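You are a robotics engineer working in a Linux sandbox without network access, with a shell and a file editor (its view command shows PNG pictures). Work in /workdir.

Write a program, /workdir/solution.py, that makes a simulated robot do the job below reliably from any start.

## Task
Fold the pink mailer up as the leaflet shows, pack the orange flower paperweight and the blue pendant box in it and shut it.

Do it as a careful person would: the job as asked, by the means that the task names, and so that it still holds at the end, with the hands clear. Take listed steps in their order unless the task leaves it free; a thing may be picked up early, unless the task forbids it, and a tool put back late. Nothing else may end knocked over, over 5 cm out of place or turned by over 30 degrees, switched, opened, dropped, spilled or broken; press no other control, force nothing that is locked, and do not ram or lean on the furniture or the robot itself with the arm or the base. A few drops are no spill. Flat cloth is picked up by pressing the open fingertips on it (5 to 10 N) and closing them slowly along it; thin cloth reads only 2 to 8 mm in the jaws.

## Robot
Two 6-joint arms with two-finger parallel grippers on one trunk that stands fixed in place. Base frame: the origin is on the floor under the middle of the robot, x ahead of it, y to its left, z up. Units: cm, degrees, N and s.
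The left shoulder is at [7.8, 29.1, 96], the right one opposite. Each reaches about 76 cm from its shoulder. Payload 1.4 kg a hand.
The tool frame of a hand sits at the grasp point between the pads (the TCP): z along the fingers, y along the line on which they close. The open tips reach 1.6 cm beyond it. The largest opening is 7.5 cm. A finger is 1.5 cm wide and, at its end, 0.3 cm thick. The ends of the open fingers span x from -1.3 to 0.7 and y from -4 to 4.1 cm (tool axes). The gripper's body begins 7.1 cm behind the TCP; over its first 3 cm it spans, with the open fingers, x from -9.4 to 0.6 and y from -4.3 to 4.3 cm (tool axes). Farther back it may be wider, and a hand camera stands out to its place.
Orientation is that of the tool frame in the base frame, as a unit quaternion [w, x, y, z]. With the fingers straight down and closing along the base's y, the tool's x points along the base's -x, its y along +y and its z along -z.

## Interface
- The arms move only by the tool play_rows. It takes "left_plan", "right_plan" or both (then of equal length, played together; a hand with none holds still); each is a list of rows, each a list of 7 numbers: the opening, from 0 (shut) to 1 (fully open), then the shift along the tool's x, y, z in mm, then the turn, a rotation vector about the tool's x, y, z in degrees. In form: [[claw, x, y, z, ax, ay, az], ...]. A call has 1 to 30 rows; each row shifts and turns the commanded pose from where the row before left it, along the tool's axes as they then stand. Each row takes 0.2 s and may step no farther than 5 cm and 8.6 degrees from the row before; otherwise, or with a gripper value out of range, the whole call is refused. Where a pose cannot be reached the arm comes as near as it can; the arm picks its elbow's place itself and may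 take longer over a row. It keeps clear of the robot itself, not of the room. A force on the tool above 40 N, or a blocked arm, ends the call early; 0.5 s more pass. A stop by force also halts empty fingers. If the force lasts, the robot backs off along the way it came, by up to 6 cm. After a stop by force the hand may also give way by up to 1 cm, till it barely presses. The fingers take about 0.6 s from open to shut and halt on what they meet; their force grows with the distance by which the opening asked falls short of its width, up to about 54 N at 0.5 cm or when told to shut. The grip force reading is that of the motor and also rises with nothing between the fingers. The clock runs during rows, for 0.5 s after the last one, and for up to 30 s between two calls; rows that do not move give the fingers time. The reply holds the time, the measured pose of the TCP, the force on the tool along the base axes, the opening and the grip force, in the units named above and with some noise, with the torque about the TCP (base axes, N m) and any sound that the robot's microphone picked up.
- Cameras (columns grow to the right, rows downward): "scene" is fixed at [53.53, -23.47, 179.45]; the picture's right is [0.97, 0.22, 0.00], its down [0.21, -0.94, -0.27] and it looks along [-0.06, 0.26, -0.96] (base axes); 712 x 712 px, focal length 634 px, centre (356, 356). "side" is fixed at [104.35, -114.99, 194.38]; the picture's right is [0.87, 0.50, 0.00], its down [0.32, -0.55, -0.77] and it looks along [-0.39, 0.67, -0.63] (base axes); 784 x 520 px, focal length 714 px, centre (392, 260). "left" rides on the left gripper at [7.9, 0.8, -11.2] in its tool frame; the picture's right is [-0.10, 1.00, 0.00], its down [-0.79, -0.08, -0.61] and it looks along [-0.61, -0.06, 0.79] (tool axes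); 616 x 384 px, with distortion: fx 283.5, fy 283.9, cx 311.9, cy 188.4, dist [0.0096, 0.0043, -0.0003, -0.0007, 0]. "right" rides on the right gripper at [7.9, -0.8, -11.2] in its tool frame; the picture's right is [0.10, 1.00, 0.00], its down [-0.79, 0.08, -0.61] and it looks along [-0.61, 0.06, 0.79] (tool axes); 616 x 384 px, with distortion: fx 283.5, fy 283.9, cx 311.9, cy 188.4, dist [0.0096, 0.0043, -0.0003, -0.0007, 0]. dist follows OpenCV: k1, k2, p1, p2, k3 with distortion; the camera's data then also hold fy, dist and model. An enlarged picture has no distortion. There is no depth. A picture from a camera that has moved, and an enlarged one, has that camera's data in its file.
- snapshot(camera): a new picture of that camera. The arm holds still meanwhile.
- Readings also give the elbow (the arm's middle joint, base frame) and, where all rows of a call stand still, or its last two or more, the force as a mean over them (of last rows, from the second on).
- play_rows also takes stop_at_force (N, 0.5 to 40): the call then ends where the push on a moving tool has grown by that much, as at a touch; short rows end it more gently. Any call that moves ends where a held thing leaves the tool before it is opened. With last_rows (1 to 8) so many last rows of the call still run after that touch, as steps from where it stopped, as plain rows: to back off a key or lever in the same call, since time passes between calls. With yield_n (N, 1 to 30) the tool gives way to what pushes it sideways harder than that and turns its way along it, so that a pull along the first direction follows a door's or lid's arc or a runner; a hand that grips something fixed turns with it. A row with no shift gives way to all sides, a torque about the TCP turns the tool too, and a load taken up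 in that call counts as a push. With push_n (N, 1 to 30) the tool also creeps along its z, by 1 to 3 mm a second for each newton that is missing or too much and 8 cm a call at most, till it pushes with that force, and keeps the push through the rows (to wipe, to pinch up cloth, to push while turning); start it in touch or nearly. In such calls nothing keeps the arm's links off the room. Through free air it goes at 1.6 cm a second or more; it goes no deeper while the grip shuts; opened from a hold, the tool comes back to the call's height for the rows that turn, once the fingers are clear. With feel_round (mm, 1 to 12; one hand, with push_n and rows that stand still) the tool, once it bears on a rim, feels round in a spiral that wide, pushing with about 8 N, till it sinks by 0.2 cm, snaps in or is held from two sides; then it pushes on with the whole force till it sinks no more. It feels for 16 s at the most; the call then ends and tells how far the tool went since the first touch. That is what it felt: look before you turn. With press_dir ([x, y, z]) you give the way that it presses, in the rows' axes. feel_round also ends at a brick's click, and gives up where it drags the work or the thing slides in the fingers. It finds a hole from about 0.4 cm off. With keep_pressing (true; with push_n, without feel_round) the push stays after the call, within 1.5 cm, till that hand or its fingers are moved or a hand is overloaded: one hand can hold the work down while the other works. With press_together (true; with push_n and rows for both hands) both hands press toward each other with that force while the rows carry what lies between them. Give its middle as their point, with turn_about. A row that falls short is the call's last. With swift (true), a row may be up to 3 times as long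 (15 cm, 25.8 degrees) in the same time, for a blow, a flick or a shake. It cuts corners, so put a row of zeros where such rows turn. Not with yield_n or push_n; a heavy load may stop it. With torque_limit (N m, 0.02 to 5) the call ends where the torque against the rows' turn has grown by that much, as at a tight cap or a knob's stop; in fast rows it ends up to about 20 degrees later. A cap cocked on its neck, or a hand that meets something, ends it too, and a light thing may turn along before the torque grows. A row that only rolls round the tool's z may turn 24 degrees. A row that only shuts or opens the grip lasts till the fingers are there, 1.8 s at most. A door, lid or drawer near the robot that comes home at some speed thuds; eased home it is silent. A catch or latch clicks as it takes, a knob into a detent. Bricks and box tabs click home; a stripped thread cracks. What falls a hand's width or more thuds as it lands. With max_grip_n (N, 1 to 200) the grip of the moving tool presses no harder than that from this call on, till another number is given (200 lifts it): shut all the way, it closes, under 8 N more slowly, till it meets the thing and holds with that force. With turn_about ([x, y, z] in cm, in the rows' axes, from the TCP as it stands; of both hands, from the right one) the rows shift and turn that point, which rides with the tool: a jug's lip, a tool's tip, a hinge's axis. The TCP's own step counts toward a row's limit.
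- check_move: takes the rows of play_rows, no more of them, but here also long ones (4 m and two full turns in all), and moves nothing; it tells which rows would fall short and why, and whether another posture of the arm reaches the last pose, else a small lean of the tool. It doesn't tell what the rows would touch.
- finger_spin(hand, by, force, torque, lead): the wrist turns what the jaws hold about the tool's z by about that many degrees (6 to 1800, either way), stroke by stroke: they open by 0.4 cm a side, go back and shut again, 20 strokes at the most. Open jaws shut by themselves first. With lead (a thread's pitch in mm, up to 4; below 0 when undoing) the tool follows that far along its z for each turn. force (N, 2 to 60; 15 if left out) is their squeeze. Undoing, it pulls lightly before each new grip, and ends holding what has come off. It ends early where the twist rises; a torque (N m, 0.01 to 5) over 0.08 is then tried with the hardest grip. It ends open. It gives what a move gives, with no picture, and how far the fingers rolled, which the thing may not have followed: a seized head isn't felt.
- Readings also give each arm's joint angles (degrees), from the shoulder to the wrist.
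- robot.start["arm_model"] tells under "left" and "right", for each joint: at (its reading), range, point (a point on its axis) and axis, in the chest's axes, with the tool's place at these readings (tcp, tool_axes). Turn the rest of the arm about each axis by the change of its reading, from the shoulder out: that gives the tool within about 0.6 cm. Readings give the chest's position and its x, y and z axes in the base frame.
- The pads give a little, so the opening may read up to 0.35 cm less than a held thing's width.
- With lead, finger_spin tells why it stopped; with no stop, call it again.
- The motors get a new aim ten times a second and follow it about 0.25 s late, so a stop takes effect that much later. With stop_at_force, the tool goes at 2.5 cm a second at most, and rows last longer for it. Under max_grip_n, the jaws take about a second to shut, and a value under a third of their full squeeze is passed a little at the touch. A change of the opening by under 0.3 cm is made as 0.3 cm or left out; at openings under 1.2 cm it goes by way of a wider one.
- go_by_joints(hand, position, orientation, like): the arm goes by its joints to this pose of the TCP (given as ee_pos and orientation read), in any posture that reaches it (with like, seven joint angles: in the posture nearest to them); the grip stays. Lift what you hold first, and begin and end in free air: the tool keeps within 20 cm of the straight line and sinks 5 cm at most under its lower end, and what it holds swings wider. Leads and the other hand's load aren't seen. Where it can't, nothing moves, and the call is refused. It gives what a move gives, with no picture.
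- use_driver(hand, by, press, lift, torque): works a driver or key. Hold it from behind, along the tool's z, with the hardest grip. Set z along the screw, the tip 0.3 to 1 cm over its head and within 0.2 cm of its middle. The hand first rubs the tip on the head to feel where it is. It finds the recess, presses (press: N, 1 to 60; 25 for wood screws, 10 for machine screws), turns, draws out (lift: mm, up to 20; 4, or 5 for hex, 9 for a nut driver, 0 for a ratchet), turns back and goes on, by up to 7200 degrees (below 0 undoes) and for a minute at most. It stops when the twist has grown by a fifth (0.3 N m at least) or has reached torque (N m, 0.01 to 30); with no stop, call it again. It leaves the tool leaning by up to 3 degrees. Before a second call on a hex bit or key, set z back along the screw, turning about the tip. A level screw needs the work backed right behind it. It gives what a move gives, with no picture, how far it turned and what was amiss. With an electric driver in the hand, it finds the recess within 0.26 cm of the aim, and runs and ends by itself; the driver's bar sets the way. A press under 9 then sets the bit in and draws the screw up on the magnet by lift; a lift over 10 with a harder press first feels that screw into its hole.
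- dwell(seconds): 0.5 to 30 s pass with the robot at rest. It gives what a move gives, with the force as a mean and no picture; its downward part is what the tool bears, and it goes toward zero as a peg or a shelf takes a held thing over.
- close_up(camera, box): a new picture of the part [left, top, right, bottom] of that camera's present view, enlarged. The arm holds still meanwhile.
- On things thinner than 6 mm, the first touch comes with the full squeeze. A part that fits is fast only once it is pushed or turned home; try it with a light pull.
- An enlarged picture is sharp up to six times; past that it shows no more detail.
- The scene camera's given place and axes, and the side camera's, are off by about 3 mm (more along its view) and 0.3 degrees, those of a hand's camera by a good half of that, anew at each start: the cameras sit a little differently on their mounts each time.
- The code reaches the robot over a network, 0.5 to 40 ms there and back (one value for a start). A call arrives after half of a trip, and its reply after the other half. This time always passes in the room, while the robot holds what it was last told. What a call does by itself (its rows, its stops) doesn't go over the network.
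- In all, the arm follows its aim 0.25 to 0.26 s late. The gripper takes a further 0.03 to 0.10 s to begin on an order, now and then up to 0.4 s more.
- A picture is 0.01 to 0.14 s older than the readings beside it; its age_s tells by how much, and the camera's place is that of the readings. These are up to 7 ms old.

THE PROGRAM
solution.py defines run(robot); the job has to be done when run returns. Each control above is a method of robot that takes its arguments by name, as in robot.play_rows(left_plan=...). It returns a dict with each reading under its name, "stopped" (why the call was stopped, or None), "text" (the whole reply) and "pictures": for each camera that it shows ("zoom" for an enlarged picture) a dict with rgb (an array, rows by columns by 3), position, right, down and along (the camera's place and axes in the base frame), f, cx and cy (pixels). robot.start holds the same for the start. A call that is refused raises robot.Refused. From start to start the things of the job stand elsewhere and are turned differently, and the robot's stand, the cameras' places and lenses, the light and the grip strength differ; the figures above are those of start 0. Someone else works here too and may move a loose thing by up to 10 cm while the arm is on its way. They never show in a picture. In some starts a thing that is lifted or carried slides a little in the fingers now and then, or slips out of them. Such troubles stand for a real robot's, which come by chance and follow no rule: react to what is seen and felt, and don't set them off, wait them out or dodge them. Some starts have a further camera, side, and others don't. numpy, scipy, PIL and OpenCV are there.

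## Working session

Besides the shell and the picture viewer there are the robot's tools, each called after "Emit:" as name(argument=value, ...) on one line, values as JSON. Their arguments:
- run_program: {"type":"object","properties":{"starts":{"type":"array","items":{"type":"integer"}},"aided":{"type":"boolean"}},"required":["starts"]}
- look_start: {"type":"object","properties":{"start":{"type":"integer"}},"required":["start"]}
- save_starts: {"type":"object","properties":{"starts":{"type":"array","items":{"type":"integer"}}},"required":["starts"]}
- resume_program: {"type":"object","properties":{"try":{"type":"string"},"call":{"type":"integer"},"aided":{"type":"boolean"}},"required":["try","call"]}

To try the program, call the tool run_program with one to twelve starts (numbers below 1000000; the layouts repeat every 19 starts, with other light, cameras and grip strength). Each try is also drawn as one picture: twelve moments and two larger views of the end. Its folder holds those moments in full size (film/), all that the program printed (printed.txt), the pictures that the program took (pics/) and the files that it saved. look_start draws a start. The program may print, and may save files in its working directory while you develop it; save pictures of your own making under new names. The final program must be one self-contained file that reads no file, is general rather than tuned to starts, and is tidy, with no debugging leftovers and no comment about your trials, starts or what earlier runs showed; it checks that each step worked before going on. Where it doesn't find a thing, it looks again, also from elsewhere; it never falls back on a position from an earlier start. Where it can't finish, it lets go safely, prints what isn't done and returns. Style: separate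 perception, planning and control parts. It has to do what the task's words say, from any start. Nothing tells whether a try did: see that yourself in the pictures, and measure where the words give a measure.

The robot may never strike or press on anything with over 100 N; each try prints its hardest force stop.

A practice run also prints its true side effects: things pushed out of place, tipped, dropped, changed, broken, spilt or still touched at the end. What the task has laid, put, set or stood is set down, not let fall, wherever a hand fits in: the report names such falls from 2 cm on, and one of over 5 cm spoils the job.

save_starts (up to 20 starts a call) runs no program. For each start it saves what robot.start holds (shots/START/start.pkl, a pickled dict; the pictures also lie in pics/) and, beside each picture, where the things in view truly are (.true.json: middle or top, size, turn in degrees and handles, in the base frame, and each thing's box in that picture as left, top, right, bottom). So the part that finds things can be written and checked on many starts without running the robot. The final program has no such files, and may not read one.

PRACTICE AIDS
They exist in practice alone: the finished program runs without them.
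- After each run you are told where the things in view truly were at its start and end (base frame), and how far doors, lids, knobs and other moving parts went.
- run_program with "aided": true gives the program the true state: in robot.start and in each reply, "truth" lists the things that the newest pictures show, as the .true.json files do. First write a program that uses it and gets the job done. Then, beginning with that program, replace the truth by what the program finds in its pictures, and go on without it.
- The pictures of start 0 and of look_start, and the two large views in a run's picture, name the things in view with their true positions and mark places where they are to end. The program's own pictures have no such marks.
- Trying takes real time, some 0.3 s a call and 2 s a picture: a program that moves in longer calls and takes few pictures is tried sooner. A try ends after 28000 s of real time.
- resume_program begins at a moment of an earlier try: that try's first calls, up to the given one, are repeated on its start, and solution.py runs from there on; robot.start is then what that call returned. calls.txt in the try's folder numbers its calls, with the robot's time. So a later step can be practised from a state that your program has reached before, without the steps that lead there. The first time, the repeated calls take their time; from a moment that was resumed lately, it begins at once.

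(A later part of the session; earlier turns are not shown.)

```bash
cd /workdir && cat src/c_plan.py src/dev4.py
```

```text
# ============================================================================ planning

REST = np.array([-9, -12, 102, 78, 72, -66.0])  # an arm that is out of the way, with its camera on the work
NO_LOAD = np.zeros(6)
FLEX = 0.06  # cm by which a hand sinks, unread, for each newton with which its fingertips press down
EASY, FAIR, RISKY = 35, 60, 120  # costs of plans; from 46 on, some margin is used up


class Stuck(Exception):
    """A step can't be planned or didn't work."""


class Moved(Stuck):
    """A thing isn't where it was seen."""


def hand_attitudes():
    leans = [np.eye(3)]
    for tilt in range(8, 73, 8):
        count = 4 * max(2, round(tilt / 8 + 0.6))
        leans += [turn(np.array([cos(a), sin(a), 0]), tilt) for a in np.arange(count) * 360 / count]
    return np.array([lean @ turn(Z, roll) @ FINGERS_DOWN for lean in leans for roll in range(0, 360, 30)])


ATTITUDES = hand_attitudes()


def tip_reach(R, way, gap=0.0):
    """How far the fingertips' ends stand out from their middle along a way."""
    along = np.abs(way @ R)
    return 0.55 * along[..., 0] + (0.22 + gap / 2) * along[..., 1]


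class Scene:
    """What the arms have to keep clear of."""

    def __init__(self, mailer, things, table=None):
        self.mailer, self.things, self.table = mailer, things, table
        self.misreadings = {hand: Misreading(hand) for hand in SIDE}

    def having(self, mailer):
        scene = copy.copy(self)
        scene.mailer = mailer
        return scene

    def without(self, name):
        scene = copy.copy(self)
        scene.things = {other: block for other, block in self.things.items() if other != name}
        return scene

    def distance(self, points):
        """How far points are from the table, the mailer and the things."""
        things = [block.distance(points) for block in self.things.values()]
        return np.min([points[..., 2] - TABLE, *self.mailer.distances(points).values(), *things], 0)

    def room_for(self, places):
        """How far the mailer, at places (x, y, yaw), would be from the things, and its base from the table's edge."""
        mailer, places = self.mailer, np.asarray(places, float)
        if 30 < mailer.folds["back wall"] < 48:  # the sloping lid gives way upward
            mailer = mailer.folded({"back wall": 48})
        origins, axes = np.insert(places[..., None, :2], 2, TABLE, -1), transpose(turn(Z, places[..., 2]))
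        rim = origins + (rim_points(mailer, slice(None, None, 7))[0] - mailer.origin) @ mailer.axes @ axes
        base = origins + PANELS["base"][3] @ axes
        outside = [block for block in self.things.values() if np.linalg.norm(block.centre - mailer.origin) > WALL_U]
        return np.min([-self.table.distance(base).max(-1)] + [BEAM.distance(rim).min(-1)] + [block.room_beside(rim).min(-1) for block in outside], 0)

    def clearance(self, balls, mailer=None, touching=(), other=None):
        """Spare room of arm postures, in cm beyond what is needed."""
        room, near_tip = trunk_clearance(balls)[..., None], np.minimum(0.12 * FROM_TIP, 1)
        for name, block in self.things.items():
            gaps = block.distance(balls) - RADII - near_tip
            room = np.minimum(room, np.where(FROM_TIP < 8, 9, gaps) if name in touching else gaps)
        gaps = balls[..., 2] - TABLE
        for name, distance in (mailer or self.mailer).distances(balls).items():
            gaps = np.minimum(gaps, np.where(FROM_TIP < 7, 9, distance) if name in touching else distance)
        gaps = (gaps - RADII) / np.maximum(near_tip, 0.3) - 0.6
        room = np.minimum(room, np.where(FROM_TIP < (2 if touching else 0), 9, gaps)).min(-1)
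        return room if other is None else np.minimum(room, arm_clearance(balls, other))


def trunk_clearance(balls):
    shoulders = np.where(np.arange(len(RADII)) < len(UPPER_BALLS) + len(FORE_BALLS), np.inf, LEFT_SHOULDER.distance(np.abs(balls)))
    return (np.min([BEAM.distance(balls), MAST.distance(balls), shoulders], 0) - RADII)[..., 2:].min(-1) - 2


def arm_clearance(balls, other):
    """Spare room between postures of one arm and one or more of the other."""
    other = other.reshape(-1, 3)
    other = np.c_[other, np.resize(RADII, len(other))]
    other = np.float32(other[np.unique(np.round(other / 0.6), axis=0, return_index=True)[1]])
    near, far = np.float32(balls - other[0, :3]), other[:, :3] - other[0, :3]
    squares = (near**2).sum(-1)[..., None] + (far**2).sum(-1) - 2 * near @ far.T
    return ((np.sqrt(np.abs(squares)) - other[:, 3]).min(-1) - RADII).min(-1) - 1.3


def tightness(room):
    return np.where(room < 0, 40 - 20 * room, 0) + 1.5 * np.maximum(2 - room, 0) ** 2


class Station:
    """A place that the fingertips have to pass, with what is asked of the hand there.

    place and liking are functions of the hand's attitudes; liking is a cost, about 1 for a fair one.
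    load is the push that is planned there, strain the hardest that it may come to.
    """

    def __init__(self, place, liking, gap=0.0, mailer=None, touching=(), load=NO_LOAD, steady=1.0, turned=np.eye(3), attitudes=None):
        self.place = place if callable(place) else lambda R: np.broadcast_to(place, R.shape[:-1])
        self.liking, self.gap, self.mailer, self.touching, self.steady = liking, gap, mailer, touching, steady
        self.load, self.turned, self.attitudes = np.r_[load, 0, 0, 0][:6], turned, attitudes
        self.strain = self.load

    def straining(self, more):
        station = copy.copy(self)
        station.strain = self.strain + np.r_[more, 0, 0, 0][:6]
        return station


class Course:
    """The attitudes in which one hand can pass a row of stations.

    A soft arm pushes by being sent beyond where it is, so that posture needs room as well as the true one.
    """

    def __init__(self, scene, hand, stations, attitudes=None, keep=360):
        self.hand, self.stations, self.options = hand, stations, []
        usual = scene.mailer.axes @ ATTITUDES if attitudes is None else attitudes
        for station in stations:
            attitudes = usual if station.attitudes is None else station.attitudes
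            R = station.turned @ attitudes
            tips = station.place(R)
            q, spare = inverse(hand, tips, R)
            cost = station.liking(R) + tightness((spare - 7) / 5)
            best = np.argsort(cost)[:keep]
            best = best[cost[best] <= max(35, cost.min())]
            sent = scene.misreadings[hand].reading(tips[best], R[best])
            sent += give(hand, sent, station.strain)
            balls = arm_balls(hand, np.stack([q[best], sent], 1), station.gap)
            flexed = balls[:, 0] + FLEX * min(station.strain[2], 0) * (FROM_TIP > 8)[:, None] * Z
            room = np.minimum(scene.clearance(flexed, station.mailer, station.touching), trunk_clearance(balls[:, 1]) + 0.5)
            cost = cost[best] + tightness(np.minimum(room, (to_limits(sent) - 3) / 2))
            self.options.append((cost, q[best], tips[best], attitudes[best], balls if station.strain.any() else balls[:, :1]))

    def best(self, other=None, start=None):
        """(cost, poses, spheres) of the best way through, past the other arm's spheres; its worst station counts most."""
        total, trail, before, costs = None, [], None, []
        for station, (cost, q, _, R, balls) in zip(self.stations, self.options):
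            if other is not None:
                cost = cost + tightness(arm_clearance(balls, other).min(-1))
            costs.append(cost)
            if total is None:
                total = cost if start is None else cost + np.abs(q - start).max(1) / 120
            else:
                swing = np.degrees(np.arccos(np.clip((np.einsum("aij,bij->ab", R, before[1]) - 1) / 2, -1, 1)))
                jump = np.abs(q[:, None] - before[0]).max(-1)
                step = total + station.steady * (swing / 25 + (swing / 22) ** 2) + 50 * (jump > 70)
                trail.append(step.argmin(1))
                total = cost + step.min(1)
            before = q, R
        picks = [total.argmin()]
        for back in trail[::-1]:
            picks.insert(0, back[picks[0]])
        chosen = [[part[k] for part in option] for option, k in zip(self.options, picks)]
        poses = [Pose(c[2], s.turned @ c[3], s.gap, s.load) for c, s in zip(chosen, self.stations)]
        return max(cost[k] for cost, k in zip(costs, picks)) + 0.2 * total.min(), poses, np.array([c[4][[0, -1]] for c in chosen])


class Pose:
    """An aim for one hand: fingertips, attitude, opening and the push (N, N cm) to exert."""

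    def __init__(self, tip, R, gap, load=NO_LOAD):
        self.tip, self.R, self.gap, self.load = np.array(tip, float), R, gap, np.r_[load, 0, 0, 0][:6]

    def but(self, shift=0.0, gap=None, load=None):
        return Pose(self.tip + shift, self.R, self.gap if gap is None else gap, self.load if load is None else load)

    def turned(self, pivot, T):
        return Pose(pivot + T @ (self.tip - pivot), T @ self.R, self.gap, self.load)

    def distance(self, other):
        return np.linalg.norm(other.tip - self.tip) + np.linalg.norm(rot_log(self.R.T @ other.R)) / 15 + abs(other.gap - self.gap) / 2

    def toward(self, other, share):
        R = self.R @ rot_exp(share * rot_log(self.R.T @ other.R))
        return Pose(self.tip + share * (other.tip - self.tip), R, other.gap, self.load + share * (other.load - self.load))


def finely(poses, step):
    path = poses[:1]
    for a, b in zip(poses, poses[1:]):
        count = int(max(np.linalg.norm(b.tip - a.tip), np.linalg.norm(rot_log(a.R.T @ b.R)) / 25) / step) + 1
        path += [a.toward(b, (k + 1) / count) for k in range(count)]
    return path


def plan_transit(scene, hand, start, goal, gap, other, cargo=None):
    """Joint angles that lead an arm, with any points that it carries, from one posture to another through free air."""

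    def room(q):
        spare = scene.clearance(arm_balls(hand, q, gap), other=other)
        if cargo is None:
            return spare
        tips, R = forward(hand, q)
        return np.minimum(spare, scene.distance(tips[:, None] + cargo @ transpose(R)).min(-1) - 0.6)

    nodes = [start, goal, REST]
    for end in (start, goal):
        tip, R = forward(hand, end)
        home = unit((forward(hand, REST)[0] - tip) * [1, 1, 0])
        for shift in (4 * Z, 10 * Z, 18 * Z, -6 * R[:, 2], 6 * home + 3 * Z, 10 * home + 12 * Z, 5 * X + 6 * Z):
            nodes.append(inverse(hand, tip + shift, R)[0])
    chance = np.random.default_rng(0)
    mix = chance.dirichlet([1, 1, 0.7], 90) @ np.array(nodes[:3])
    nodes = np.r_[nodes, mix + chance.normal(0, [12, 14, 14, 18, 18, 25], mix.shape)]
    spare = room(nodes)
    usable = (spare > 1) & (nodes > JOINT_RANGE[:, 0] + 6).all(1) & (nodes < JOINT_RANGE[:, 1] - 6).all(1) & (nodes[:, 2] > 30)
    usable[:2] = True
    nodes, spare = nodes[usable], spare[usable]
    length = (np.abs(nodes[:, None] - nodes) * [1.5, 1.5, 1.5, 1, 1, 0.8]).max(-1) + 8
    checked = set()
    for _ in range(250):
        route = shortest_route(length)
        if route is None:
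            break
        for a, b in zip(route, route[1:]):
            if (a, b) not in checked:
                checked.add((a, b))
                share = np.linspace(0, 1, int(length[a, b] / 3) + 2)
                ramp = share * length[a, b] / 15
                need = np.minimum(np.minimum(spare[a] - 0.2 + ramp, spare[b] - 0.2 + ramp[::-1]), 1)
                if (room(nodes[a] + share[:, None] * (nodes[b] - nodes[a])) < need).any():
                    length[a, b] = length[b, a] = np.inf
                    break
        else:
            return nodes[route[1:]]
    raise Stuck(f"no free way for the {hand} arm")


def shortest_route(length):
    """The shortest way from node 0 to node 1 of a graph, or None."""
    total, back = length[0].copy(), np.zeros(len(length), int)
    for _ in range(5):
        step = total[:, None] + length
        better = step.min(0) < total
        back, total = np.where(better, step.argmin(0), back), np.minimum(total, step.min(0))
    route = [1]
    while route[0]:
        route.insert(0, back[route[0]])
    return route if np.isfinite(total[1]) else None

import time as _time
def mark(job,name):
    r=job.hands.robot
    open(f'mark_{r.n}.pkl','wb').write(zlib.compress(pickle.dumps((r.n,r.T,_dump(job))))); print('MARK',r.n,name,'stage',job.at,'t',r.t,'real %.0f'%(_time.time()-T0))
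T0=_time.time()
class Enough(Exception): pass
class DevJob(Job):
    def look(s,doubtful=()):
        t0=_time.process_time(); s.guess=(s.mailer,list(doubtful)); Job.look(s,doubtful); m=s.mailer; T=s.hands.robot.T
        print('LOOK',m.place,short(m.folds),'cpu %.1f'%(_time.process_time()-t0))
        if 'pink mailer' in T:
            t=true_mailer(s.hands.robot); print('TRUE',t.place,short(t.folds),'| err',m.place-t.place,short({k:m.folds[k]-v for k,v in t.folds.items() if abs(m.folds[k]-v)>3}))
        mark(s,'')
        s.looks=getattr(s,'looks',0)+1
        if s.looks>=LOOKS: raise Enough
    def get_ready(s):
        Job.get_ready(s)
        if TOUCH: touch_test(s)
    def make_room(s,planner,fav,e=False):
        p=Job.make_room(s,planner,fav,e); print('  plan',p.hand,round(p.cost)); return p
    def move_mailer(s,goal): print('  move to',goal); Job.move_mailer(s,goal)
    def attempt(s,step,e=False): print('STEP',step.name,'call',s.hands.robot.n); Job.attempt(s,step,e)
def spy(cls,name,show):
    f=getattr(cls,name) if not isinstance(cls,dict) else cls[name]
    def g(*a,**k):
        t=_time.process_time(); r=f(*a,**k); print('  ',name,show(a,r),'cpu %.1f'%(_time.process_time()-t)); return r
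    cls.__setitem__(name,g) if isinstance(cls,dict) else setattr(cls,name,g)
spy(Eyes,'calibrate',lambda a,r:np.round(np.median(r),2))
spy(globals(),'plan_move',lambda a,r:(r.end,r.hand,round(r.cost,1),[(p[1].tip-a[0].mailer.origin)@a[0].mailer.axes for p in(r.poses,r.hold_poses) if p]))
#lambda a,r:(a[1][-1],round(r.cost,1),[(p[1].tip-a[0].mailer.origin)@a[0].mailer.axes for p in(r.poses,r.hold_poses) if p]))
#lambda a,r:(a[1][-1],r.hand,round(r.cost,1)))
spy(globals(),'find_place',lambda a,r:r)
def _inp(self,mailer):
    view=self.view_of(mailer); seen=fit_place(view,mailer); print('   in_place',seen.place-mailer.place,'%.2f %d'%agreement(view,seen)); self.view_of=lambda m:view
    r=_inp0(self,mailer); del self.view_of; return r
_inp0=Eyes.in_place; Eyes.in_place=_inp
QUIET=True; TRACE=(); TOUCH=False
_note=Body.note
def _logged(s,reading):
    _note(s,reading); r=s.robot; n,kw=r.n,r.kw
    if not hasattr(r,'T'): return reading
    f=sys._getframe(1); chain=[]; m=None
    while f:
        chain.append(f.f_code.co_name)
        if isinstance(f.f_locals.get('self'),Job) and f.f_locals['self'].scene: m=f.f_locals['self'].mailer
        f=f.f_back
    chain=[c for c in chain[::-1] if hasattr(Hands,c) and c not in('play','move')]
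    true=None
    if set(chain)&set(TRACE) and 'travel' not in chain:
        s.eyes.as_given(TRACE_CAM,m.at(0,4,3),20 if TRACE_CAM=='scene' else 0) if TRACE_CAM in s.eyes.lenses else r.close_up(camera='side',box=side_box(r,m))
        if 'pink mailer' in r.T: t=true_mailer(r); true=(t.place,t.folds,r.T['pink mailer'].get('tilt'))
    rec=dict(n=n,t=r.t,kw=kw,chain=chain,place=m and m.place,true=true,text=[l[:160] for l in reading['text'].split('\n') if not l.startswith(('left_','right_','chest','time_s','left joints','right joints','stops so far'))],
        arms={h:dict(tip=a.tip,R=a.pose[1],aim=a.aim.tip,aimR=a.aim.R,load=a.aim.load,agap=a.aim.gap,gap=a.gap,grip=a.grip,force=a.force,q=a.read_joints) for h,a in s.arms.items()})
    with open('log.pkl','ab') as out: pickle.dump(rec,out)
    return reading
Body.note=_logged
TRACE_CAM='scene'
def side_box(r,m):
    p=SIDE_CAM; d=m.at(0,3,3)-p['position']; z=d@p['along']; u=np.array([p['cx']+p['f']*(d@p['right'])/z,p['cy']+p['f']*(d@p['down'])/z]); k=20*p['f']/z
    return [int(x) for x in (*(u-k),*(u+k))]
LOOKS,UNTIL,FROM=999,99,None
def prepare(job): pass
def run(robot):
    global SIDE_CAM; SIDE_CAM=robot.start.get('pictures',{}).get('side')
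    global STATE
    if STATES:
        now={t['name'].replace('pink mailer ',''):t for t in robot.start.get('truth',[])}
        def far(S):
            T=pickle.loads(zlib.decompress(base64.b64decode(S)))[1]
            return sum(np.abs(np.subtract(t.get('centre',0),T[k].get('centre',0))).sum()+abs(t.get('now',0)-T[k].get('now',0)) for k,t in now.items() if k in T)
        STATE=min(STATES,key=far)
    if STATE: job=restore(robot); job.looks=0
    else: job=DevJob(Counted(robot)); job.at=0
    if FROM is not None: job.at=FROM
    if SIDE_CAM is None: SIDE_CAM=getattr(job,'side_cam',None)
    if SIDE_CAM: job.side_cam={k:v for k,v in SIDE_CAM.items() if k!='rgb'}
    try:
        prepare(job)
        for k,(name,stage) in enumerate(job.stages()):
            if job.at<=k<=UNTIL: job.at=k; print('STAGE',name); stage()
    except Stuck as e: print('STUCK',e); job.hands.release(job.scene)
    except Enough: pass
    if not STATE and QUIET: print('\n'*40)
def touch_test(job):
    H=job.hands; m=job.mailer
    for hand in SIDE:
        for lean in (0,35):
            p=m.at(0,8,CARD); lk=lambda R:((angle_between(-R[...,2],Z)-lean)/6)**2
            plan=plan_alone(job.scene,hand,[Station(on_face(p,Z,2.5),lk,touching=tuple(PANELS)),Station(on_face(p,Z),lk,touching=tuple(PANELS),steady=50)])
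            if plan.cost>FAIR: continue
            H.travel(job.scene,hand,plan.poses[0]); a=H.arms[hand]; low=plan.poses[1]; H.move(hand,[low.but(.5*Z)]*2,step=.8); H.trim(hand); z=[]
            for f in (3,6): H.move(hand,[low.but(load=-f*Z)]*3,step=.4); z.append(a.tip[2]-low.tip[2])
            print('TOUCH',hand,angle_between(-low.R[:,2],Z).round(),np.array(z),(a.tip-low.tip)[:2]); H.move(hand,[low,plan.poses[0]])
        H.rest(job.scene)
```

```bash
cd /workdir && cat src/e_order.py src/e_move.py; tail -5 runs/102_start82/calls.txt | cut -c1-250; ls runs/102_start82 runs/102_start82/pics | tail -30
```

```text
# ============================================================================ planning: what comes next, and where

FLAT_PLACE, TRAY_PLACE, LID_PLACE = (38, 12, -78), (43, 14, -82), (44, 12, -80)  # where the arms reach well
TIPPED = {LID: 34, TUCK: 84}
FRONT_EARS, BACK_EARS = ("left front ear", "right front ear"), ("left back ear", "right back ear")
WINGS = ("left lid wing", "right lid wing")
SPLAYED = dict.fromkeys(FRONT_EARS, -40)  # by the side flaps, when the front wall is folded far over
RAISED = 10  # the fold from which a fingertip fits under a panel's edge


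class Step:
    """One thing to do to the mailer: its planner, the skill that carries the plan out, and the folds that it should leave."""

    def __init__(self, name, planner, skill, folds, place):
        self.name, self.planner, self.skill, self.folds, self.place = name, planner, skill, folds, place


def find_place(scene, planner, favourite, elsewhere):
    """A free place for the mailer, near a favourite one, at which a step is easy; else the least hard one."""
    places = favourite + np.array([(x, y, yaw) for x in range(-14, 9, 2) for y in range(-36, 16, 3) for yaw in range(-48, 49, 8)])
    room = scene.room_for(places)
    rank = np.linalg.norm((places - favourite) * [1, 0.5, 0.35], axis=1) + beyond(-room, -4, 1.2) + np.where(room < 0.6, np.inf, 0)
    rank[stride(places, scene.mailer.place) < 5 * elsewhere] = np.inf
    best, least, chance = scene.mailer.place, np.inf, np.random.default_rng(0)
    for count in range(130):
        if least < (EASY + min(count, 10) if count < 50 else FAIR):
            break
        if count % 65 < 25 and np.isfinite(rank.min()):
            place = places[rank.argmin()]
            rank += 8 * np.exp(-(stride(places, place) / 4.5) ** 2)
            rank[(places == place).all(1)] = np.inf
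        else:
            nearby = best + chance.normal(0, [1.5, 2, 7], (40, 3))
            place = nearby[np.minimum(scene.room_for(nearby), 0.4).argmax()]
        cost = planner(scene.having(scene.mailer.put(place))).cost + 50 * max(-scene.room_for(place), 0)
        if cost < least:
            best, least = place, cost
    return best


def lift_step(panel, roll):
    return Step(f"raise the edge of the {panel}", lambda scene: plan_lift_edge(scene, panel, roll), "lift_edge", {panel: 16}, FLAT_PLACE)


def front_wall_step(folds, tries):
    name = "fold up the front wall"
    if folds[FRONT] < RAISED:
        return lift_step(FRONT, 42)
    if folds[FRONT] < 83:
        return Step(name, lambda scene: plan_front_wall(scene, 157 + 3 * min(tries[name], 2)), "sweep", {FRONT: 92, **SPLAYED}, FLAT_PLACE)
    return None


def plan_back_ear_lift(scene):
    """Raises the edge of that ear by which the back wall is easier to fold up."""
    plans = []
    for ear in BACK_EARS:
        plans.append(plan_lift_edge(scene, ear, 36))
        plans[-1].cost = max(plans[-1].cost, plan_back_wall(scene.having(scene.mailer.folded({ear: 16})), ear).cost)
    return cheapest(plans)


def back_wall_step(folds, tries, enough=38):
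    name, ears = "fold up the back wall", [ear for ear in BACK_EARS if folds[ear] < 55]
    if folds[BACK] > (enough if tries[name] < 3 else 28) or not ears:
        return None
    ear = max(ears, key=folds.get)
    if folds[ear] < RAISED and folds[BACK] < 14:
        return Step("raise the edge of a back ear", plan_back_ear_lift, "lift_edge", dict.fromkeys(BACK_EARS, 8), FLAT_PLACE)
    return Step(name, lambda scene: plan_back_wall(scene, ear), "turn_by_ear", {BACK: 44, ear: 27}, FLAT_PLACE)


def ear_step(folds, tries):
    for side in SIDE:
        if sum(folds[panel] for panel in side_flap(side)) < RAISED:
            return lift_step(side + " inner wall", 40)
    if tries["fold up the back wall"] < 2 and (step := back_wall_step(folds, tries, 30)):
        return step
    for ear in FRONT_EARS + BACK_EARS[::-1]:
        if folds[ear] < 76:
            name = "fold in the " + ear
            return Step(name, lambda scene: plan_ear(scene, ear, 152 + 4 * min(tries[name], 2)), "sweep", {ear: 89}, TRAY_PLACE)
    return None


def side_step(folds, tries, locked):
    for side in ("right", "left"):
        name, (outer, top, inner) = f"roll in the {side} side", side_flap(side)
        if folds[outer] + folds[top] + folds[inner] < RAISED:
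            return lift_step(inner, 40)
        if folds[outer] < 75 or side not in locked and (tries[name] < 2 or folds[top] + folds[inner] < 160):
            return Step(name, lambda scene: plan_side(scene, side), "fold_side", {BACK: 90, **dict(zip(side_flap(side), ROLLED))}, TRAY_PLACE)
    return None


def wing_step(folds, tries):
    for wing in WINGS:
        if folds[wing] < 45:
            return Step("bend the " + wing, lambda scene: plan_turn_wing(scene, wing, 108), "turn_flap", {wing: 62}, LID_PLACE)
        if folds[wing] < 80:
            return Step("fold in the " + wing, lambda scene: plan_squeeze_wing(scene, wing), "squeeze_flap", {wing: 90}, LID_PLACE)
    return None


def plan_tip_lid(scene):
    """The mailer is hard to move once its lid is tipped, so its place has to do for shutting too."""
    plan = plan_squeeze_tuck_flap(scene, 62)
    plan.cost = max(plan.cost, plan_shut(scene.having(scene.mailer.folded(TIPPED))).cost)
    return plan


def lid_step(folds, tries):
    name = "tip the lid"
    if folds[LID] > 83:
        for flap in (TUCK, *WINGS):
            if folds[flap] < (60 if flap == TUCK else 35):
                raise Stuck(f"the {flap} sticks out")
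        return None
    if folds[LID] < 20 and folds[TUCK] < 35:
        return Step("bend the tuck flap", lambda scene: plan_turn_tuck_flap(scene, 90), "turn_flap", {TUCK: 49}, LID_PLACE)
    if folds[LID] < 20 and folds[TUCK] < 66:
        return Step("fold in the tuck flap", plan_squeeze_tuck_flap, "squeeze_flap", {TUCK: 78}, LID_PLACE)
    if folds[LID] < 20 or folds[LID] < 60 and (folds[TUCK] < 66 or folds[TUCK] < 76 and tries[name] < 2 + tries["shut the lid"]):
        return Step(name, plan_tip_lid, "squeeze_flap", {**TIPPED, LID: max(folds[LID], TIPPED[LID])}, LID_PLACE)
    return Step("shut the lid", plan_shut, "shut_lid", {LID: 91, TUCK: 88, **dict.fromkeys(WINGS, 90)}, LID_PLACE)


# ============================================================================ planning: looking, moving the mailer, packing

HAND_CAMERA, HAND_SIGHT = np.array([7.9, 0, -11.2]) - TIP, np.array([-0.38, 0, 0.92])  # the sight line passes above the fingers
PRESS_SPOTS = {"base": (0, 0), LID: (0, 15.5), FRONT: (0, -7.7), "left outer wall": (-11.5, 0), "right outer wall": (11.5, 0),
               "left inner wall": (-17, 0), "right inner wall": (17, 0)}
SEATS = {BOX: (-2.9, 0.3), WEIGHT: (3.3, 0.3)}
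DRAG_PRESS = 8
CARRYING = 7.2  # the height of a carried thing's foot


def plan_viewpoint(scene, hand, target, distance):
    """A pose from which a hand's camera looks steeply down on a point."""
    place = lambda R: target - R @ (HAND_CAMERA + distance * HAND_SIGHT)
    liking = lambda R: (angle_between(R @ HAND_SIGHT, -Z) / 6) ** 2
    return plan_alone(scene, hand, [Station(place, liking, FULL_GAP)])


def plan_tour(scene, hand, count=7):
    """Poses, as unlike each other as can be, from which a hand's camera sees the flat blank."""
    R = ATTITUDES[angle_between(ATTITUDES @ HAND_SIGHT, -Z) < 48]
    tips = scene.mailer.at(0, 3) + np.random.default_rng(0).uniform(-5, 5, (len(R), 3)) * [1, 1, 0] - R @ (HAND_CAMERA + 28 * HAND_SIGHT)
    q, spare = inverse(hand, tips, R)
    room = scene.clearance(arm_balls(hand, q, FULL_GAP), other=RESTING[OTHER[hand]])
    q = q[(spare > 9) & (room > 2.5) & (tips[:, 2] > TABLE + 8)]
    postures = [REST]
    while len(postures) <= min(count, len(q)):
        postures.append(q[np.linalg.norm(q[:, None] - postures, axis=-1).min(1).argmax()])
    return [Pose(*forward(hand, posture), FULL_GAP) for posture in sorted(postures[1:], key=lambda posture: -posture[5])]


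def stride(a, b):
    """How far the mailer's parts go between two places."""
    return np.linalg.norm((np.asarray(a) - b) * [1, 1, 0.3], axis=-1)


def plan_leg(scene, goal, longest):
    """Places that lead the mailer part of the way to a goal, round the other things."""
    start = scene.mailer.place
    goal = np.r_[goal[:2], start[2] + wrap(goal[2] - start[2])]
    via, chance = (start + goal) / 2, np.random.default_rng(0)
    for spread in ([6, 7, 18], [2, 2, 8]):
        vias = via + np.r_[[[0, 0, 0]], chance.normal(0, spread, (160, 3))]
        paths = np.r_[np.linspace(start, vias, 7)[:-1], np.linspace(vias, goal, 7)]
        room = scene.room_for(paths)
        need = np.minimum(np.minimum(room[0] + 0.4 * stride(paths, start), room[-1] + 0.4 * stride(paths, goal)), 2)
        gone = np.cumsum(np.r_[np.zeros((1, len(vias))), stride(paths[1:], paths[:-1])], 0)
        best = (gone[-1] + 6 * np.maximum(need - room, 0).sum(0) - 30 * np.minimum(room.min(0), 0) + np.maximum(30 - paths[6, :, 0], 0)).argmin()
        via = vias[best]
    length = gone[-1, best] / np.ceil(gone[-1, best] / longest)
    return np.array([np.interp(np.linspace(0, length, 5), gone[:, best], values) for values in paths[:, best].T]).T


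def plan_drag(scene, places):
    """Both hands press on parts of the mailer that lie flat, well apart, and slide it through places."""
    states, courses = [scene.mailer.put(place) for place in places], {hand: [] for hand in SIDE}
    for panel, spot in PRESS_SPOTS.items():
        points = np.array([state.at(*spot, CARD) for state in states])
        if scene.table.distance(points).max() < -2 and scene.mailer.on(panel, *spot)[2] < TABLE + 1.3:
            stations = [Station(on_face(points[0], Z, 2.5), upright(35), touching=tuple(PANELS))]
            stations += [Station(on_face(point, Z), upright(70), 0, state, tuple(PANELS), steady=3).straining(-DRAG_PRESS * Z) for point, state in zip(points, states)]
            for hand in SIDE:
                course = Course(scene, hand, stations, keep=200)
                courses[hand].append((course.best(None, REST), course, np.array(spot)))
    pairs = []
    for (left_cost, left_poses, left_balls), _, left_spot in courses["left"]:
        for (right_cost, *_), course, right_spot in courses["right"]:
            span = np.linalg.norm(left_spot - right_spot)
            if span > 14 and (states[2].at(*left_spot) - states[2].at(*right_spot))[1] > 0:
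                pairs.append((left_cost + 200 / span, right_cost, left_poses, left_balls, course))
    plans = [Plan(np.inf, "left", [])]
    for cost, right_cost, poses, balls, course in sorted(pairs, key=lambda pair: pair[0] + pair[1]):
        if cost + right_cost < cheapest(plans).cost:
            right_cost, right_poses, _ = course.best(balls, REST)
            plans.append(Plan(cost + right_cost, "left", poses, hold_poses=right_poses))
    return cheapest(plans)


def plan_shift(scene, places):
    """One hand takes the mailer through places by its front wall."""
    mailer, plans = scene.mailer, []
    for u in (-3, 3):
        hold = pinching(mailer, FRONT, [(u, -8.3)], [])[0]
        stations = hold.stations + [Station(state.on(FRONT, u, -8.3), whichever, CARD, state, (FRONT,), steady=30, turned=turn(Z, state.yaw - mailer.yaw))
                                    for state in map(mailer.put, places[1:])]
        plans += [plan_alone(scene, hand, stations, hold.attitudes) for hand in SIDE]
    return cheapest(plans)


def plan_pull_out(scene):
    """One hand stops the leaflet, whose stand rests on the blank, while the other slides the blank from under it."""
    mailer, leaflet = scene.mailer, scene.things["leaflet"]
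    rim, (along, inward, up) = rim_points(mailer, slice(None))[0], leaflet.axes.T
    foot, away = leaflet.centre - leaflet.axes @ (leaflet.half * [0, 1, 1]), -np.cross(Z, along)
    caught = rim[leaflet.distance(rim + Z).argmin()]
    ways = turn(Z, np.arange(-45, 46, 15)) @ away
    places = mailer.place + (max((foot - caught) @ away, 0) + 4) * ways / (ways @ away)[:, None]
    end = places[(np.minimum(scene.without("leaflet").room_for(places), 1.5) + 2 * ways @ away).argmax()]
    holds = []
    for beside, height in ((0, 4), (0, 9), (6, 6), (-6, 6)):
        point = foot + along * np.clip((caught - foot) @ along + beside, -19, 19) + height * up
        holds.append(Hold([Station(on_face(point, -inward, gap), whichever, touching=("leaflet",), steady=30) for gap in (3, 0.1)], press=0))
    states, plans = [mailer.put(place) for place in np.linspace(mailer.place, end, 3)], []
    for (rank, spot), hand in product(enumerate([(0, 0), (6, 0), (-6, 0), (11.5, 0), (-11.5, 0)]), SIDE):
        stations = [Station(on_face(state.at(*spot, CARD), Z, height), upright(60), PRESS_GAP, state, tuple(PANELS), -press * Z, 30)
                    for state, height, press in [(mailer, 2.5, 0)] + [(state, 0, 2 * DRAG_PRESS) for state in states]]
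        plans.append(plan_with_help(scene, hand, stations, holds, LEVEL_JAWS))
        plans[-1].cost, plans[-1].end = plans[-1].cost + 3 * rank, end
        if plans[-1].cost < EASY:
            break
    return cheapest(plans)


def plan_move(scene, goal):
    """The next leg of the mailer's way to a place: by its front wall if that stands and can be reached, else by pressing on it."""
    plans = []
    for longest in (16, 8, 4):
        places = plan_leg(scene, goal, longest)
        for planner in (plan_shift, plan_drag) if scene.mailer.folds[FRONT] > 60 else (plan_drag,):
            plans.append(planner(scene, places))
            plans[-1].end = places[-1]
            if plans[-1].cost < FAIR:
                return plans[-1]
    return cheapest(plans)


LEANS = np.arange(-60, 61, 4)
BESIDE_FINGERS = ("board", "base", BOX, WEIGHT, *(name for name in PANELS if name.startswith(("left", "right")) and "wing" not in name))


def grasp_options(scene, hand, foot, yaws, gap, short, tips=(0,)):
    """For each lean of the hand, the cheapest way to hold a thing that stands at a place: costs, attitudes and fingertips.

    The jaws close along one of the yaws, so far short of the thing's middle; tips are angles by which it may be out of level.
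    """
    tips = np.array(tips, float)[:, None]
    R = turn(Z, yaws) @ turn(X, LEANS[:, None, None] + tips) @ with_jaws(X, -Z)[0]
    points = foot + 0.7 * R[..., 2] - short * unit(R[..., 2] * [1, 1, 0]) + (1.1 + short / 6 + 3 * sin(np.abs(tips)))[..., None] * Z
    cost = (tips / 5) ** 2
    for place in (points, points + (TABLE + CARRYING - foot[2]) * Z):
        q, spare = inverse(hand, place, R)
        room = scene.clearance(arm_balls(hand, q, gap), None, BESIDE_FINGERS, RESTING[OTHER[hand]])
        cost = cost + tightness((spare - 7) / 5) + tightness(room) + crowding(scene, place, R, gap)
    best = np.arange(len(LEANS)), *np.unravel_index(cost.reshape(len(LEANS), -1).argmin(1), cost.shape[1:])
    return cost[best], R[best], points[best]


def crowding(scene, points, R, gap):
    """The cost of fingers that come down close to an item that they aren't meant for."""
    fingers = np.array([points + s * (gap / 2 + 0.3) * R[..., 1] for s in (1, -1)])
    return sum(beyond(-scene.things[name].distance(fingers).min(0), -1.2, 0.5) for name in SEATS if name in scene.things)


def plan_carry(scene, item, foot, yaws, askew=0):
    """A hand takes an item, with its jaws askew by an angle, and sets it down at a place, turned to one of some yaws."""
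    others = scene.without(item.name)
    width = 2 * (item.outline @ [cos(askew), sin(askew)]).max() if askew % 90 == 0 else 2 * item.outline[:, 0].max() / cos(askew) + 0.7
    both_ways = lambda yaws: np.r_[yaws, np.add(yaws, 180)] + askew
    own, plans = range(0, 180, 20) if item.name == WEIGHT else [item.yaw], []
    for hand, short in product(SIDE, (0, 2.4) if item.name == BOX and askew == 0 else (0,)):
        up = grasp_options(others, hand, item.foot, both_ways(own), FULL_GAP, short)
        down = grasp_options(others, hand, foot, both_ways(yaws), width + 1, short, (0, -7, 7, -14, 14))
        cost = up[0] + down[0] + (LEANS / 25) ** 2 + 5 * short
        take, put = (Pose(points[cost.argmin()], R[cost.argmin()], FULL_GAP) for _, R, points in (up, down))
        raised = lambda pose, place: pose.but((TABLE + CARRYING - place[2]) * Z)
        plans.append(Plan(cost.min(), hand, [raised(take, item.foot), take, raised(put, foot), put]))
    plan = cheapest(plans)
    corners = (item.corners() - plan.poses[1].tip) @ plan.poses[1].R
    plan.item, plan.foot, plan.others = item, foot, others
    plan.is_held = lambda gap: 2 * item.outline[:, 0].max() - 0.9 < gap < width + 0.9
    plan.cargo = np.linspace(corners, np.roll(corners, 2, 0), 5).reshape(-1, 3)
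    return plan


def plan_packing(scene, item):
    return plan_carry(scene, item, scene.mailer.at(*SEATS[item.name], CARD), [scene.mailer.yaw])


def plan_parking(scene, item):
    """Sets an item down on the table where it is easy to take."""
    spots = np.array([(x, y, TABLE) for x in range(30, 53, 3) for y in range(-42, 43, 3)])
    room = np.min([block.distance(spots + Z) for block in scene.things.values()] + [*scene.mailer.distances(spots + Z).values()], 0)
    cost = beyond(-room, -12, 1.5) + beyond(scene.table.distance(spots), -7, 0.5) + np.abs(spots[:, 0] - 43) / 3 + np.linalg.norm(spots - item.foot, axis=1) / 4
    spot = spots[cost.argmin()]
    facing = np.degrees(np.arctan2(spot[1] - np.copysign(30, spot[1]), spot[0])) - 90
    plans = []
    for askew, doubt in ((0, 0), (12, 5), (-12, 5), (24, 15), (-24, 15), (90, 30))[:6 if item.name == BOX else 1]:
        plans.append(plan_carry(scene, item, spot, facing + np.array([-30, 0, 30]), askew))
        plans[-1].cost += doubt
    plan = cheapest(plans)
    turned = plan.poses[3].R @ plan.poses[1].R.T @ item.axes
    parked = Thing(item.name, spot, np.degrees(np.arctan2(turned[1, 0], turned[0, 0])))
    plan.cost = max(plan.cost, plan_packing(scene, parked).cost) + 15
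    return plan
69 131.6 s play_rows
70 131.6 s close_up
71 131.8 s close_up
72 131.9 s close_up
73 133.5 s snapshot
046_right.json
046_right.png
049_right.json
049_right.png
053_right.json
053_right.png
056_right.json
056_right.png
060_right.json
060_right.png
063_zoom.json
063_zoom.png
067_zoom.json
067_zoom.png
068_zoom.json
068_zoom.png
069_zoom.json
069_zoom.png
070_scene.json
070_scene.png
073_zoom.json
073_zoom.png
086_zoom.json
086_zoom.png
087_zoom.json
087_zoom.png
088_zoom.json
088_zoom.png
089_scene.json
089_scene.png
```

```bash
cd /workdir && cat runs/102_start79/printed.txt | cut -c1-200 | head -30; ls runs/102_start79/pics | grep png | tail -60 | tr '\n' ' '; cat tools/mont.py; ls runs/102_start82; cat runs/102_start82/calls.txt | tail -22 | tr '\n' ';'
```

```text
Trying to pack: the orange flower paperweight isn't where it was
Trying to pack: the jaws missed the orange flower paperweight
Trying to pack: the jaws missed the orange flower paperweight
Trying to pack: the jaws missed the orange flower paperweight
Trying to pack: the jaws missed the orange flower paperweight
Trying to pack: the jaws missed the orange flower paperweight
Trying to pack: the jaws missed the orange flower paperweight
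Trying to pack: the jaws missed the orange flower paperweight
Trying to pack: the jaws missed the orange flower paperweight
Trying to pack: the jaws missed the orange flower paperweight
Trying to pack: the jaws missed the orange flower paperweight
Trying to pack: the jaws missed the orange flower paperweight
Stopped: failed to pack blue pendant box and orange flower paperweight. Not done: pack the paperweight and the pendant box; fold in the lid's wings; tuck the lid in.
616_right.png 620_right.png 626_zoom.png 627_zoom.png 628_zoom.png 629_scene.png 630_zoom.png 632_left.png 634_zoom.png 636_right.png 640_right.png 645_zoom.png 646_zoom.png 647_zoom.png 648_scene.png 649_zoom.png 651_left.png 653_zoom.png 655_right.png 659_right.png 664_zoom.png 665_zoom.png 666_zoom.png 667_scene.png 668_zoom.png 670_left.png 672_zoom.png 674_right.png 678_right.png 683_zoom.png 684_zoom.png 685_zoom.png 686_scene.png 687_zoom.png 689_left.png 691_zoom.png 693_right.png 697_right.png 703_zoom.png 704_zoom.png 705_zoom.png 706_scene.png 707_zoom.png 709_left.png 711_zoom.png 713_right.png 717_right.png 722_zoom.png 723_zoom.png 724_zoom.png 725_scene.png 726_zoom.png 728_left.png 730_zoom.png 732_right.png 736_right.png 742_zoom.png 743_zoom.png 744_zoom.png 745_scene.png import sys,cv2,glob,numpy as np
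# mont.py out cols size files...
out,cols,size=sys.argv[1],int(sys.argv[2]),int(sys.argv[3]); fs=sys.argv[4:]
ims=[]
for f in fs:
    im=cv2.imread(f); k=size/max(im.shape[:2]); im=cv2.resize(im,None,fx=k,fy=k,interpolation=cv2.INTER_AREA)
    cv2.putText(im,f.split('/')[-1][:-4],(3,14),0,.5,(0,255,255),1); ims.append(im)
H=max(i.shape[0] for i in ims); W=max(i.shape[1] for i in ims)
ims=[np.pad(i,((0,H-i.shape[0]),(0,W-i.shape[1]),(0,0))) for i in ims]
while len(ims)%cols: ims.append(ims[0]*0)
cv2.imwrite(out,np.vstack([np.hstack(ims[k:k+cols]) for k in range(0,len(ims),cols)]))
calls.txt
film
film.png
pics
printed.txt
solution.py
52 80.9 s close_up;53 96.6 s play_rows;54 97.8 s play_rows;55 97.8 s close_up;56 98.0 s close_up;57 98.0 s close_up;58 99.0 s snapshot;59 104.5 s play_rows;60 104.5 s close_up;61 106.0 s play_rows;62 106.7 s play_rows;63 107.5 s play_rows;64 109.5 s play_rows;65 115.4 s play_rows;66 120.5 s play_rows;67 124.0 s dwell;68 127.4 s play_rows;69 131.6 s play_rows;70 131.6 s close_up;71 131.8 s close_up;72 131.9 s close_up;73 133.5 s snapshot;
```

```bash
cd /workdir && P=runs/102_start79/pics; python3 tools/mont.py pics/m.png 3 520 $P/615_zoom.png $P/617_right.png $P/620_right.png $P/634_zoom.png $P/636_right.png $P/640_right.png 2>/dev/null || python3 tools/mont.py pics/m.png 3 520 $P/634_zoom.png $P/636_right.png $P/640_right.png $P/730_zoom.png $P/732_right.png $P/736_right.png; sed -n 1,110p src/b_things.py
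```

```text
# ============================================================================ perception: the other things

WEIGHT, BOX = "orange flower paperweight", "blue pendant box"
BOARD_HALF, BOARD_HEIGHT = (11, 6.5), 1.1
SHAPES = {  # outline and height
    "board": (np.array([(1, 1), (-1, 1), (-1, -1), (1, -1)]) * BOARD_HALF, BOARD_HEIGHT),
    BOX: (np.array([(1, 1), (-1, 1), (-1, -1), (1, -1)]) * [2.5, 3.5], 2.0),
    WEIGHT: (2.2 * np.array([(cos(a), sin(a)) for a in range(0, 360, 15)]), 2.2),
}
LEAFLET_SLANT, TABLE_WIDTH = 30, 111
DRAWINGS = np.array([(10.1, 5.5), (-10.3, 5.3)] + [(x, 14.3) for x in (-15.3, -5.2, 4.9)] + [(x, 21.9) for x in (-15.3, -5.2, 4.9, 15)])


class Thing:
    """An upright prism, and the middle of its foot."""

    def __init__(self, name, foot, yaw):
        self.name, self.foot, self.yaw, self.axes = name, np.array(foot, float), yaw, turn(Z, yaw)
        self.outline, self.height = SHAPES[name]

    def corners(self):
        return self.foot + np.array([(x, y, z) for x, y in self.outline for z in (0, self.height)]) @ self.axes.T

    def block(self):
        return Block([*self.outline.min(0), 0], [*self.outline.max(0), self.height], self.foot, self.axes)


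def fit_thing(view, name, pixels, level):
    """The thing on a level whose outline fits a patch best, and by how many cm it misses."""
    ways = np.array([(cos(a), sin(a)) for a in range(0, 360, 10)]).T
    middle = view.on_level((pixels.min(0) + pixels.max(0)) / 2, level + SHAPES[name][1] / 2)
    extent, scale = (pixels @ ways).max(0), view.depth(middle) / view.f
    thing = lambda x: Thing(name, (x[0], x[1], level), x[2])
    misses = lambda x: ((view.project(thing(x).corners()) @ ways).max(0) - extent) * scale
    best = min((least_squares(misses, [*middle[:2], yaw], loss="soft_l1", f_scale=0.15) for yaw in (0, 45, 90, 135)), key=lambda fit: fit.cost)
    return thing(best.x), np.abs(best.fun).mean()


def purple(view):
    return (view.blue > 1.2 * view.green) & (view.red > 0.97 * view.green) & (view.blue > 1.08 * view.red)


def find_board(view, known=None):
    """The board that the items are offered on; the known one if what shows of it still fits that."""
    for pixels in patches(opened(purple(view), 3))[:1]:
        felt = view.on_level(pixels, TABLE + BOARD_HEIGHT)
        middle, (length, width), yaw = cv2.minAreaRect(np.float32(felt[:, :2]))
        if min(length, width) > 9 and not (known and known.block().distance(felt).max() < 0.6):
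            return Thing("board", (*middle, TABLE), yaw + 90 * (width > length))
    return known


def find_item(view, name, level, tray):
    """The paperweight or the box, or None; level gives the height of what carries a thing at a place, tray the tray's rim."""
    red, green, blue = view.red, view.green, view.blue
    if name == WEIGHT:
        colours = [(red > (1 + 1.9 * tint) * green) & (green > (1 + tint) * blue) & (red > least) for tint, least in ((0.15, 0.45), (0.06, 0.45), (0.15, 0.22))]
    else:
        colours = [(blue > (1 + 2.5 * tint) * red) & (green > (1 + tint) * red) & (blue > least) for tint, least in ((0.1, 0.25), (0.035, 0.25), (0.1, 0.13))]
    width = max(3, 2 * round(0.25 * view.f / (view.eye[2] - TABLE)) + 1)
    backdrop = np.zeros(red.shape, np.uint8)
    for pixels in patches(opened(purple(view), 3))[:1] + [np.int32(view.project(tray))] * bool(view.depth(tray).min() > 2):
        cv2.fillConvexPoly(backdrop, cv2.convexHull(pixels), 1)
    pale = (cv2.erode(backdrop, np.ones((3, 3))) > 0) & (green > 0.88 * blue) & (green > 0.86 * red) & (green > 0.8)  # print or glare
    fits = []
    for colour in colours:
        for pixels in patches(cv2.morphologyEx(np.uint8(opened(colour, 3) | opened(colour | pale, width)), cv2.MORPH_CLOSE, np.ones((5, 5))))[:8]:
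            if colours[1][pixels[:, 1], pixels[:, 0]].mean() > 0.12:
                fits.append(fit_thing(view, name, cv2.convexHull(pixels)[:, 0], level(view.on_level(pixels.mean(0), TABLE + 2))))
    thing, miss = min(fits, key=lambda fit: fit[1], default=(None, 9))
    return thing if miss < 0.3 else None


def find_leaflet(view, mailer):
    """The leaflet's stand as an obstacle, or None; it is known by the places of its drawings."""
    drawings = np.array([pixels.mean(0) for pixels in patches(opened(view.pink > 0.25, 5), 60) if len(pixels) * (view.depth(mailer.origin) / view.f) ** 2 < 150])
    axes = turn(Z, np.arange(-170, -9)) @ turn(X, -LEAFLET_SLANT)
    layouts, options = np.insert(DRAWINGS, 1, 0, 1) @ transpose(axes), [(2.6, None, None)]
    for spot, k in product(drawings[:4], range(len(DRAWINGS))):
        feet = view.on_level(spot, TABLE + layouts[0, k, 2]) - layouts[:, k]
        misses = np.linalg.norm(view.project(feet[:, None] + layouts)[..., None, :] - drawings, axis=-1).min(-1) * view.depth(feet)[:, None] / view.f
        misses = np.minimum(misses, 4).mean(1)
        options.append((misses.min(), feet[misses.argmin()], axes[misses.argmin()]))
    _, foot, axes = min(options, key=lambda option: option[0])
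    return None if foot is None else Block((-21, 0, 0), (21, 25, 31), foot, axes)


def find_table(view, leaflet, middle):
    """The table's near right corner and its axes: along the front edge to the right, to the back, and up.

    Where the right edge is out of view, it is reckoned from a place that is about midway along the table.
    Where the front edge is, it is put just before all that shows of the top.
    """
    facing = round(np.degrees(np.arctan2(leaflet.axes[1, 0], leaflet.axes[0, 0])))
    board = cv2.dilate(np.uint8(opened(purple(view), 5)), np.ones((31, 31))) > 0
    wood = opened((view.vivid > 0.2) & (view.green > 1.1 * view.blue), 7) & ~board
    top = cv2.blur(np.float32((view.bright > 0.6) & (view.vivid < 0.15)), (3, 3))
    beyond_it = np.maximum(wood, 0.35 * opened(view.bright < 0.4, 7))
    along, back, options = np.arange(80, -40.0, -1), np.arange(-45, 55.0), []
    for yaw in range(facing - 25, facing + 26):
        axes = turn(Z, yaw)
        places = middle + along[:, None, None] * axes[:, 0] + back[:, None] * axes[:, 1]
        on, off, bare = (view.read(layer, view.project(places)) for layer in (top, beyond_it, top * (1 - view.hidden)))
        right, front = (on[2:] * off[:-2]).sum(1)[:40], (on[:, 2:] * off[:, :-2]).sum(0)[:45]
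        right = np.maximum(right, 8 * (along[1:41] == TABLE_WIDTH // 2))
        front += 0.05 * back[:45] - np.convolve(bare.sum(0), [0] + [0.15] * 6)[:45]
        options.append((right.max() + front.max(), places[right.argmax() + 1, front.argmax() + 1], axes))
    return max(options, key=lambda option: option[0])[1:]
```

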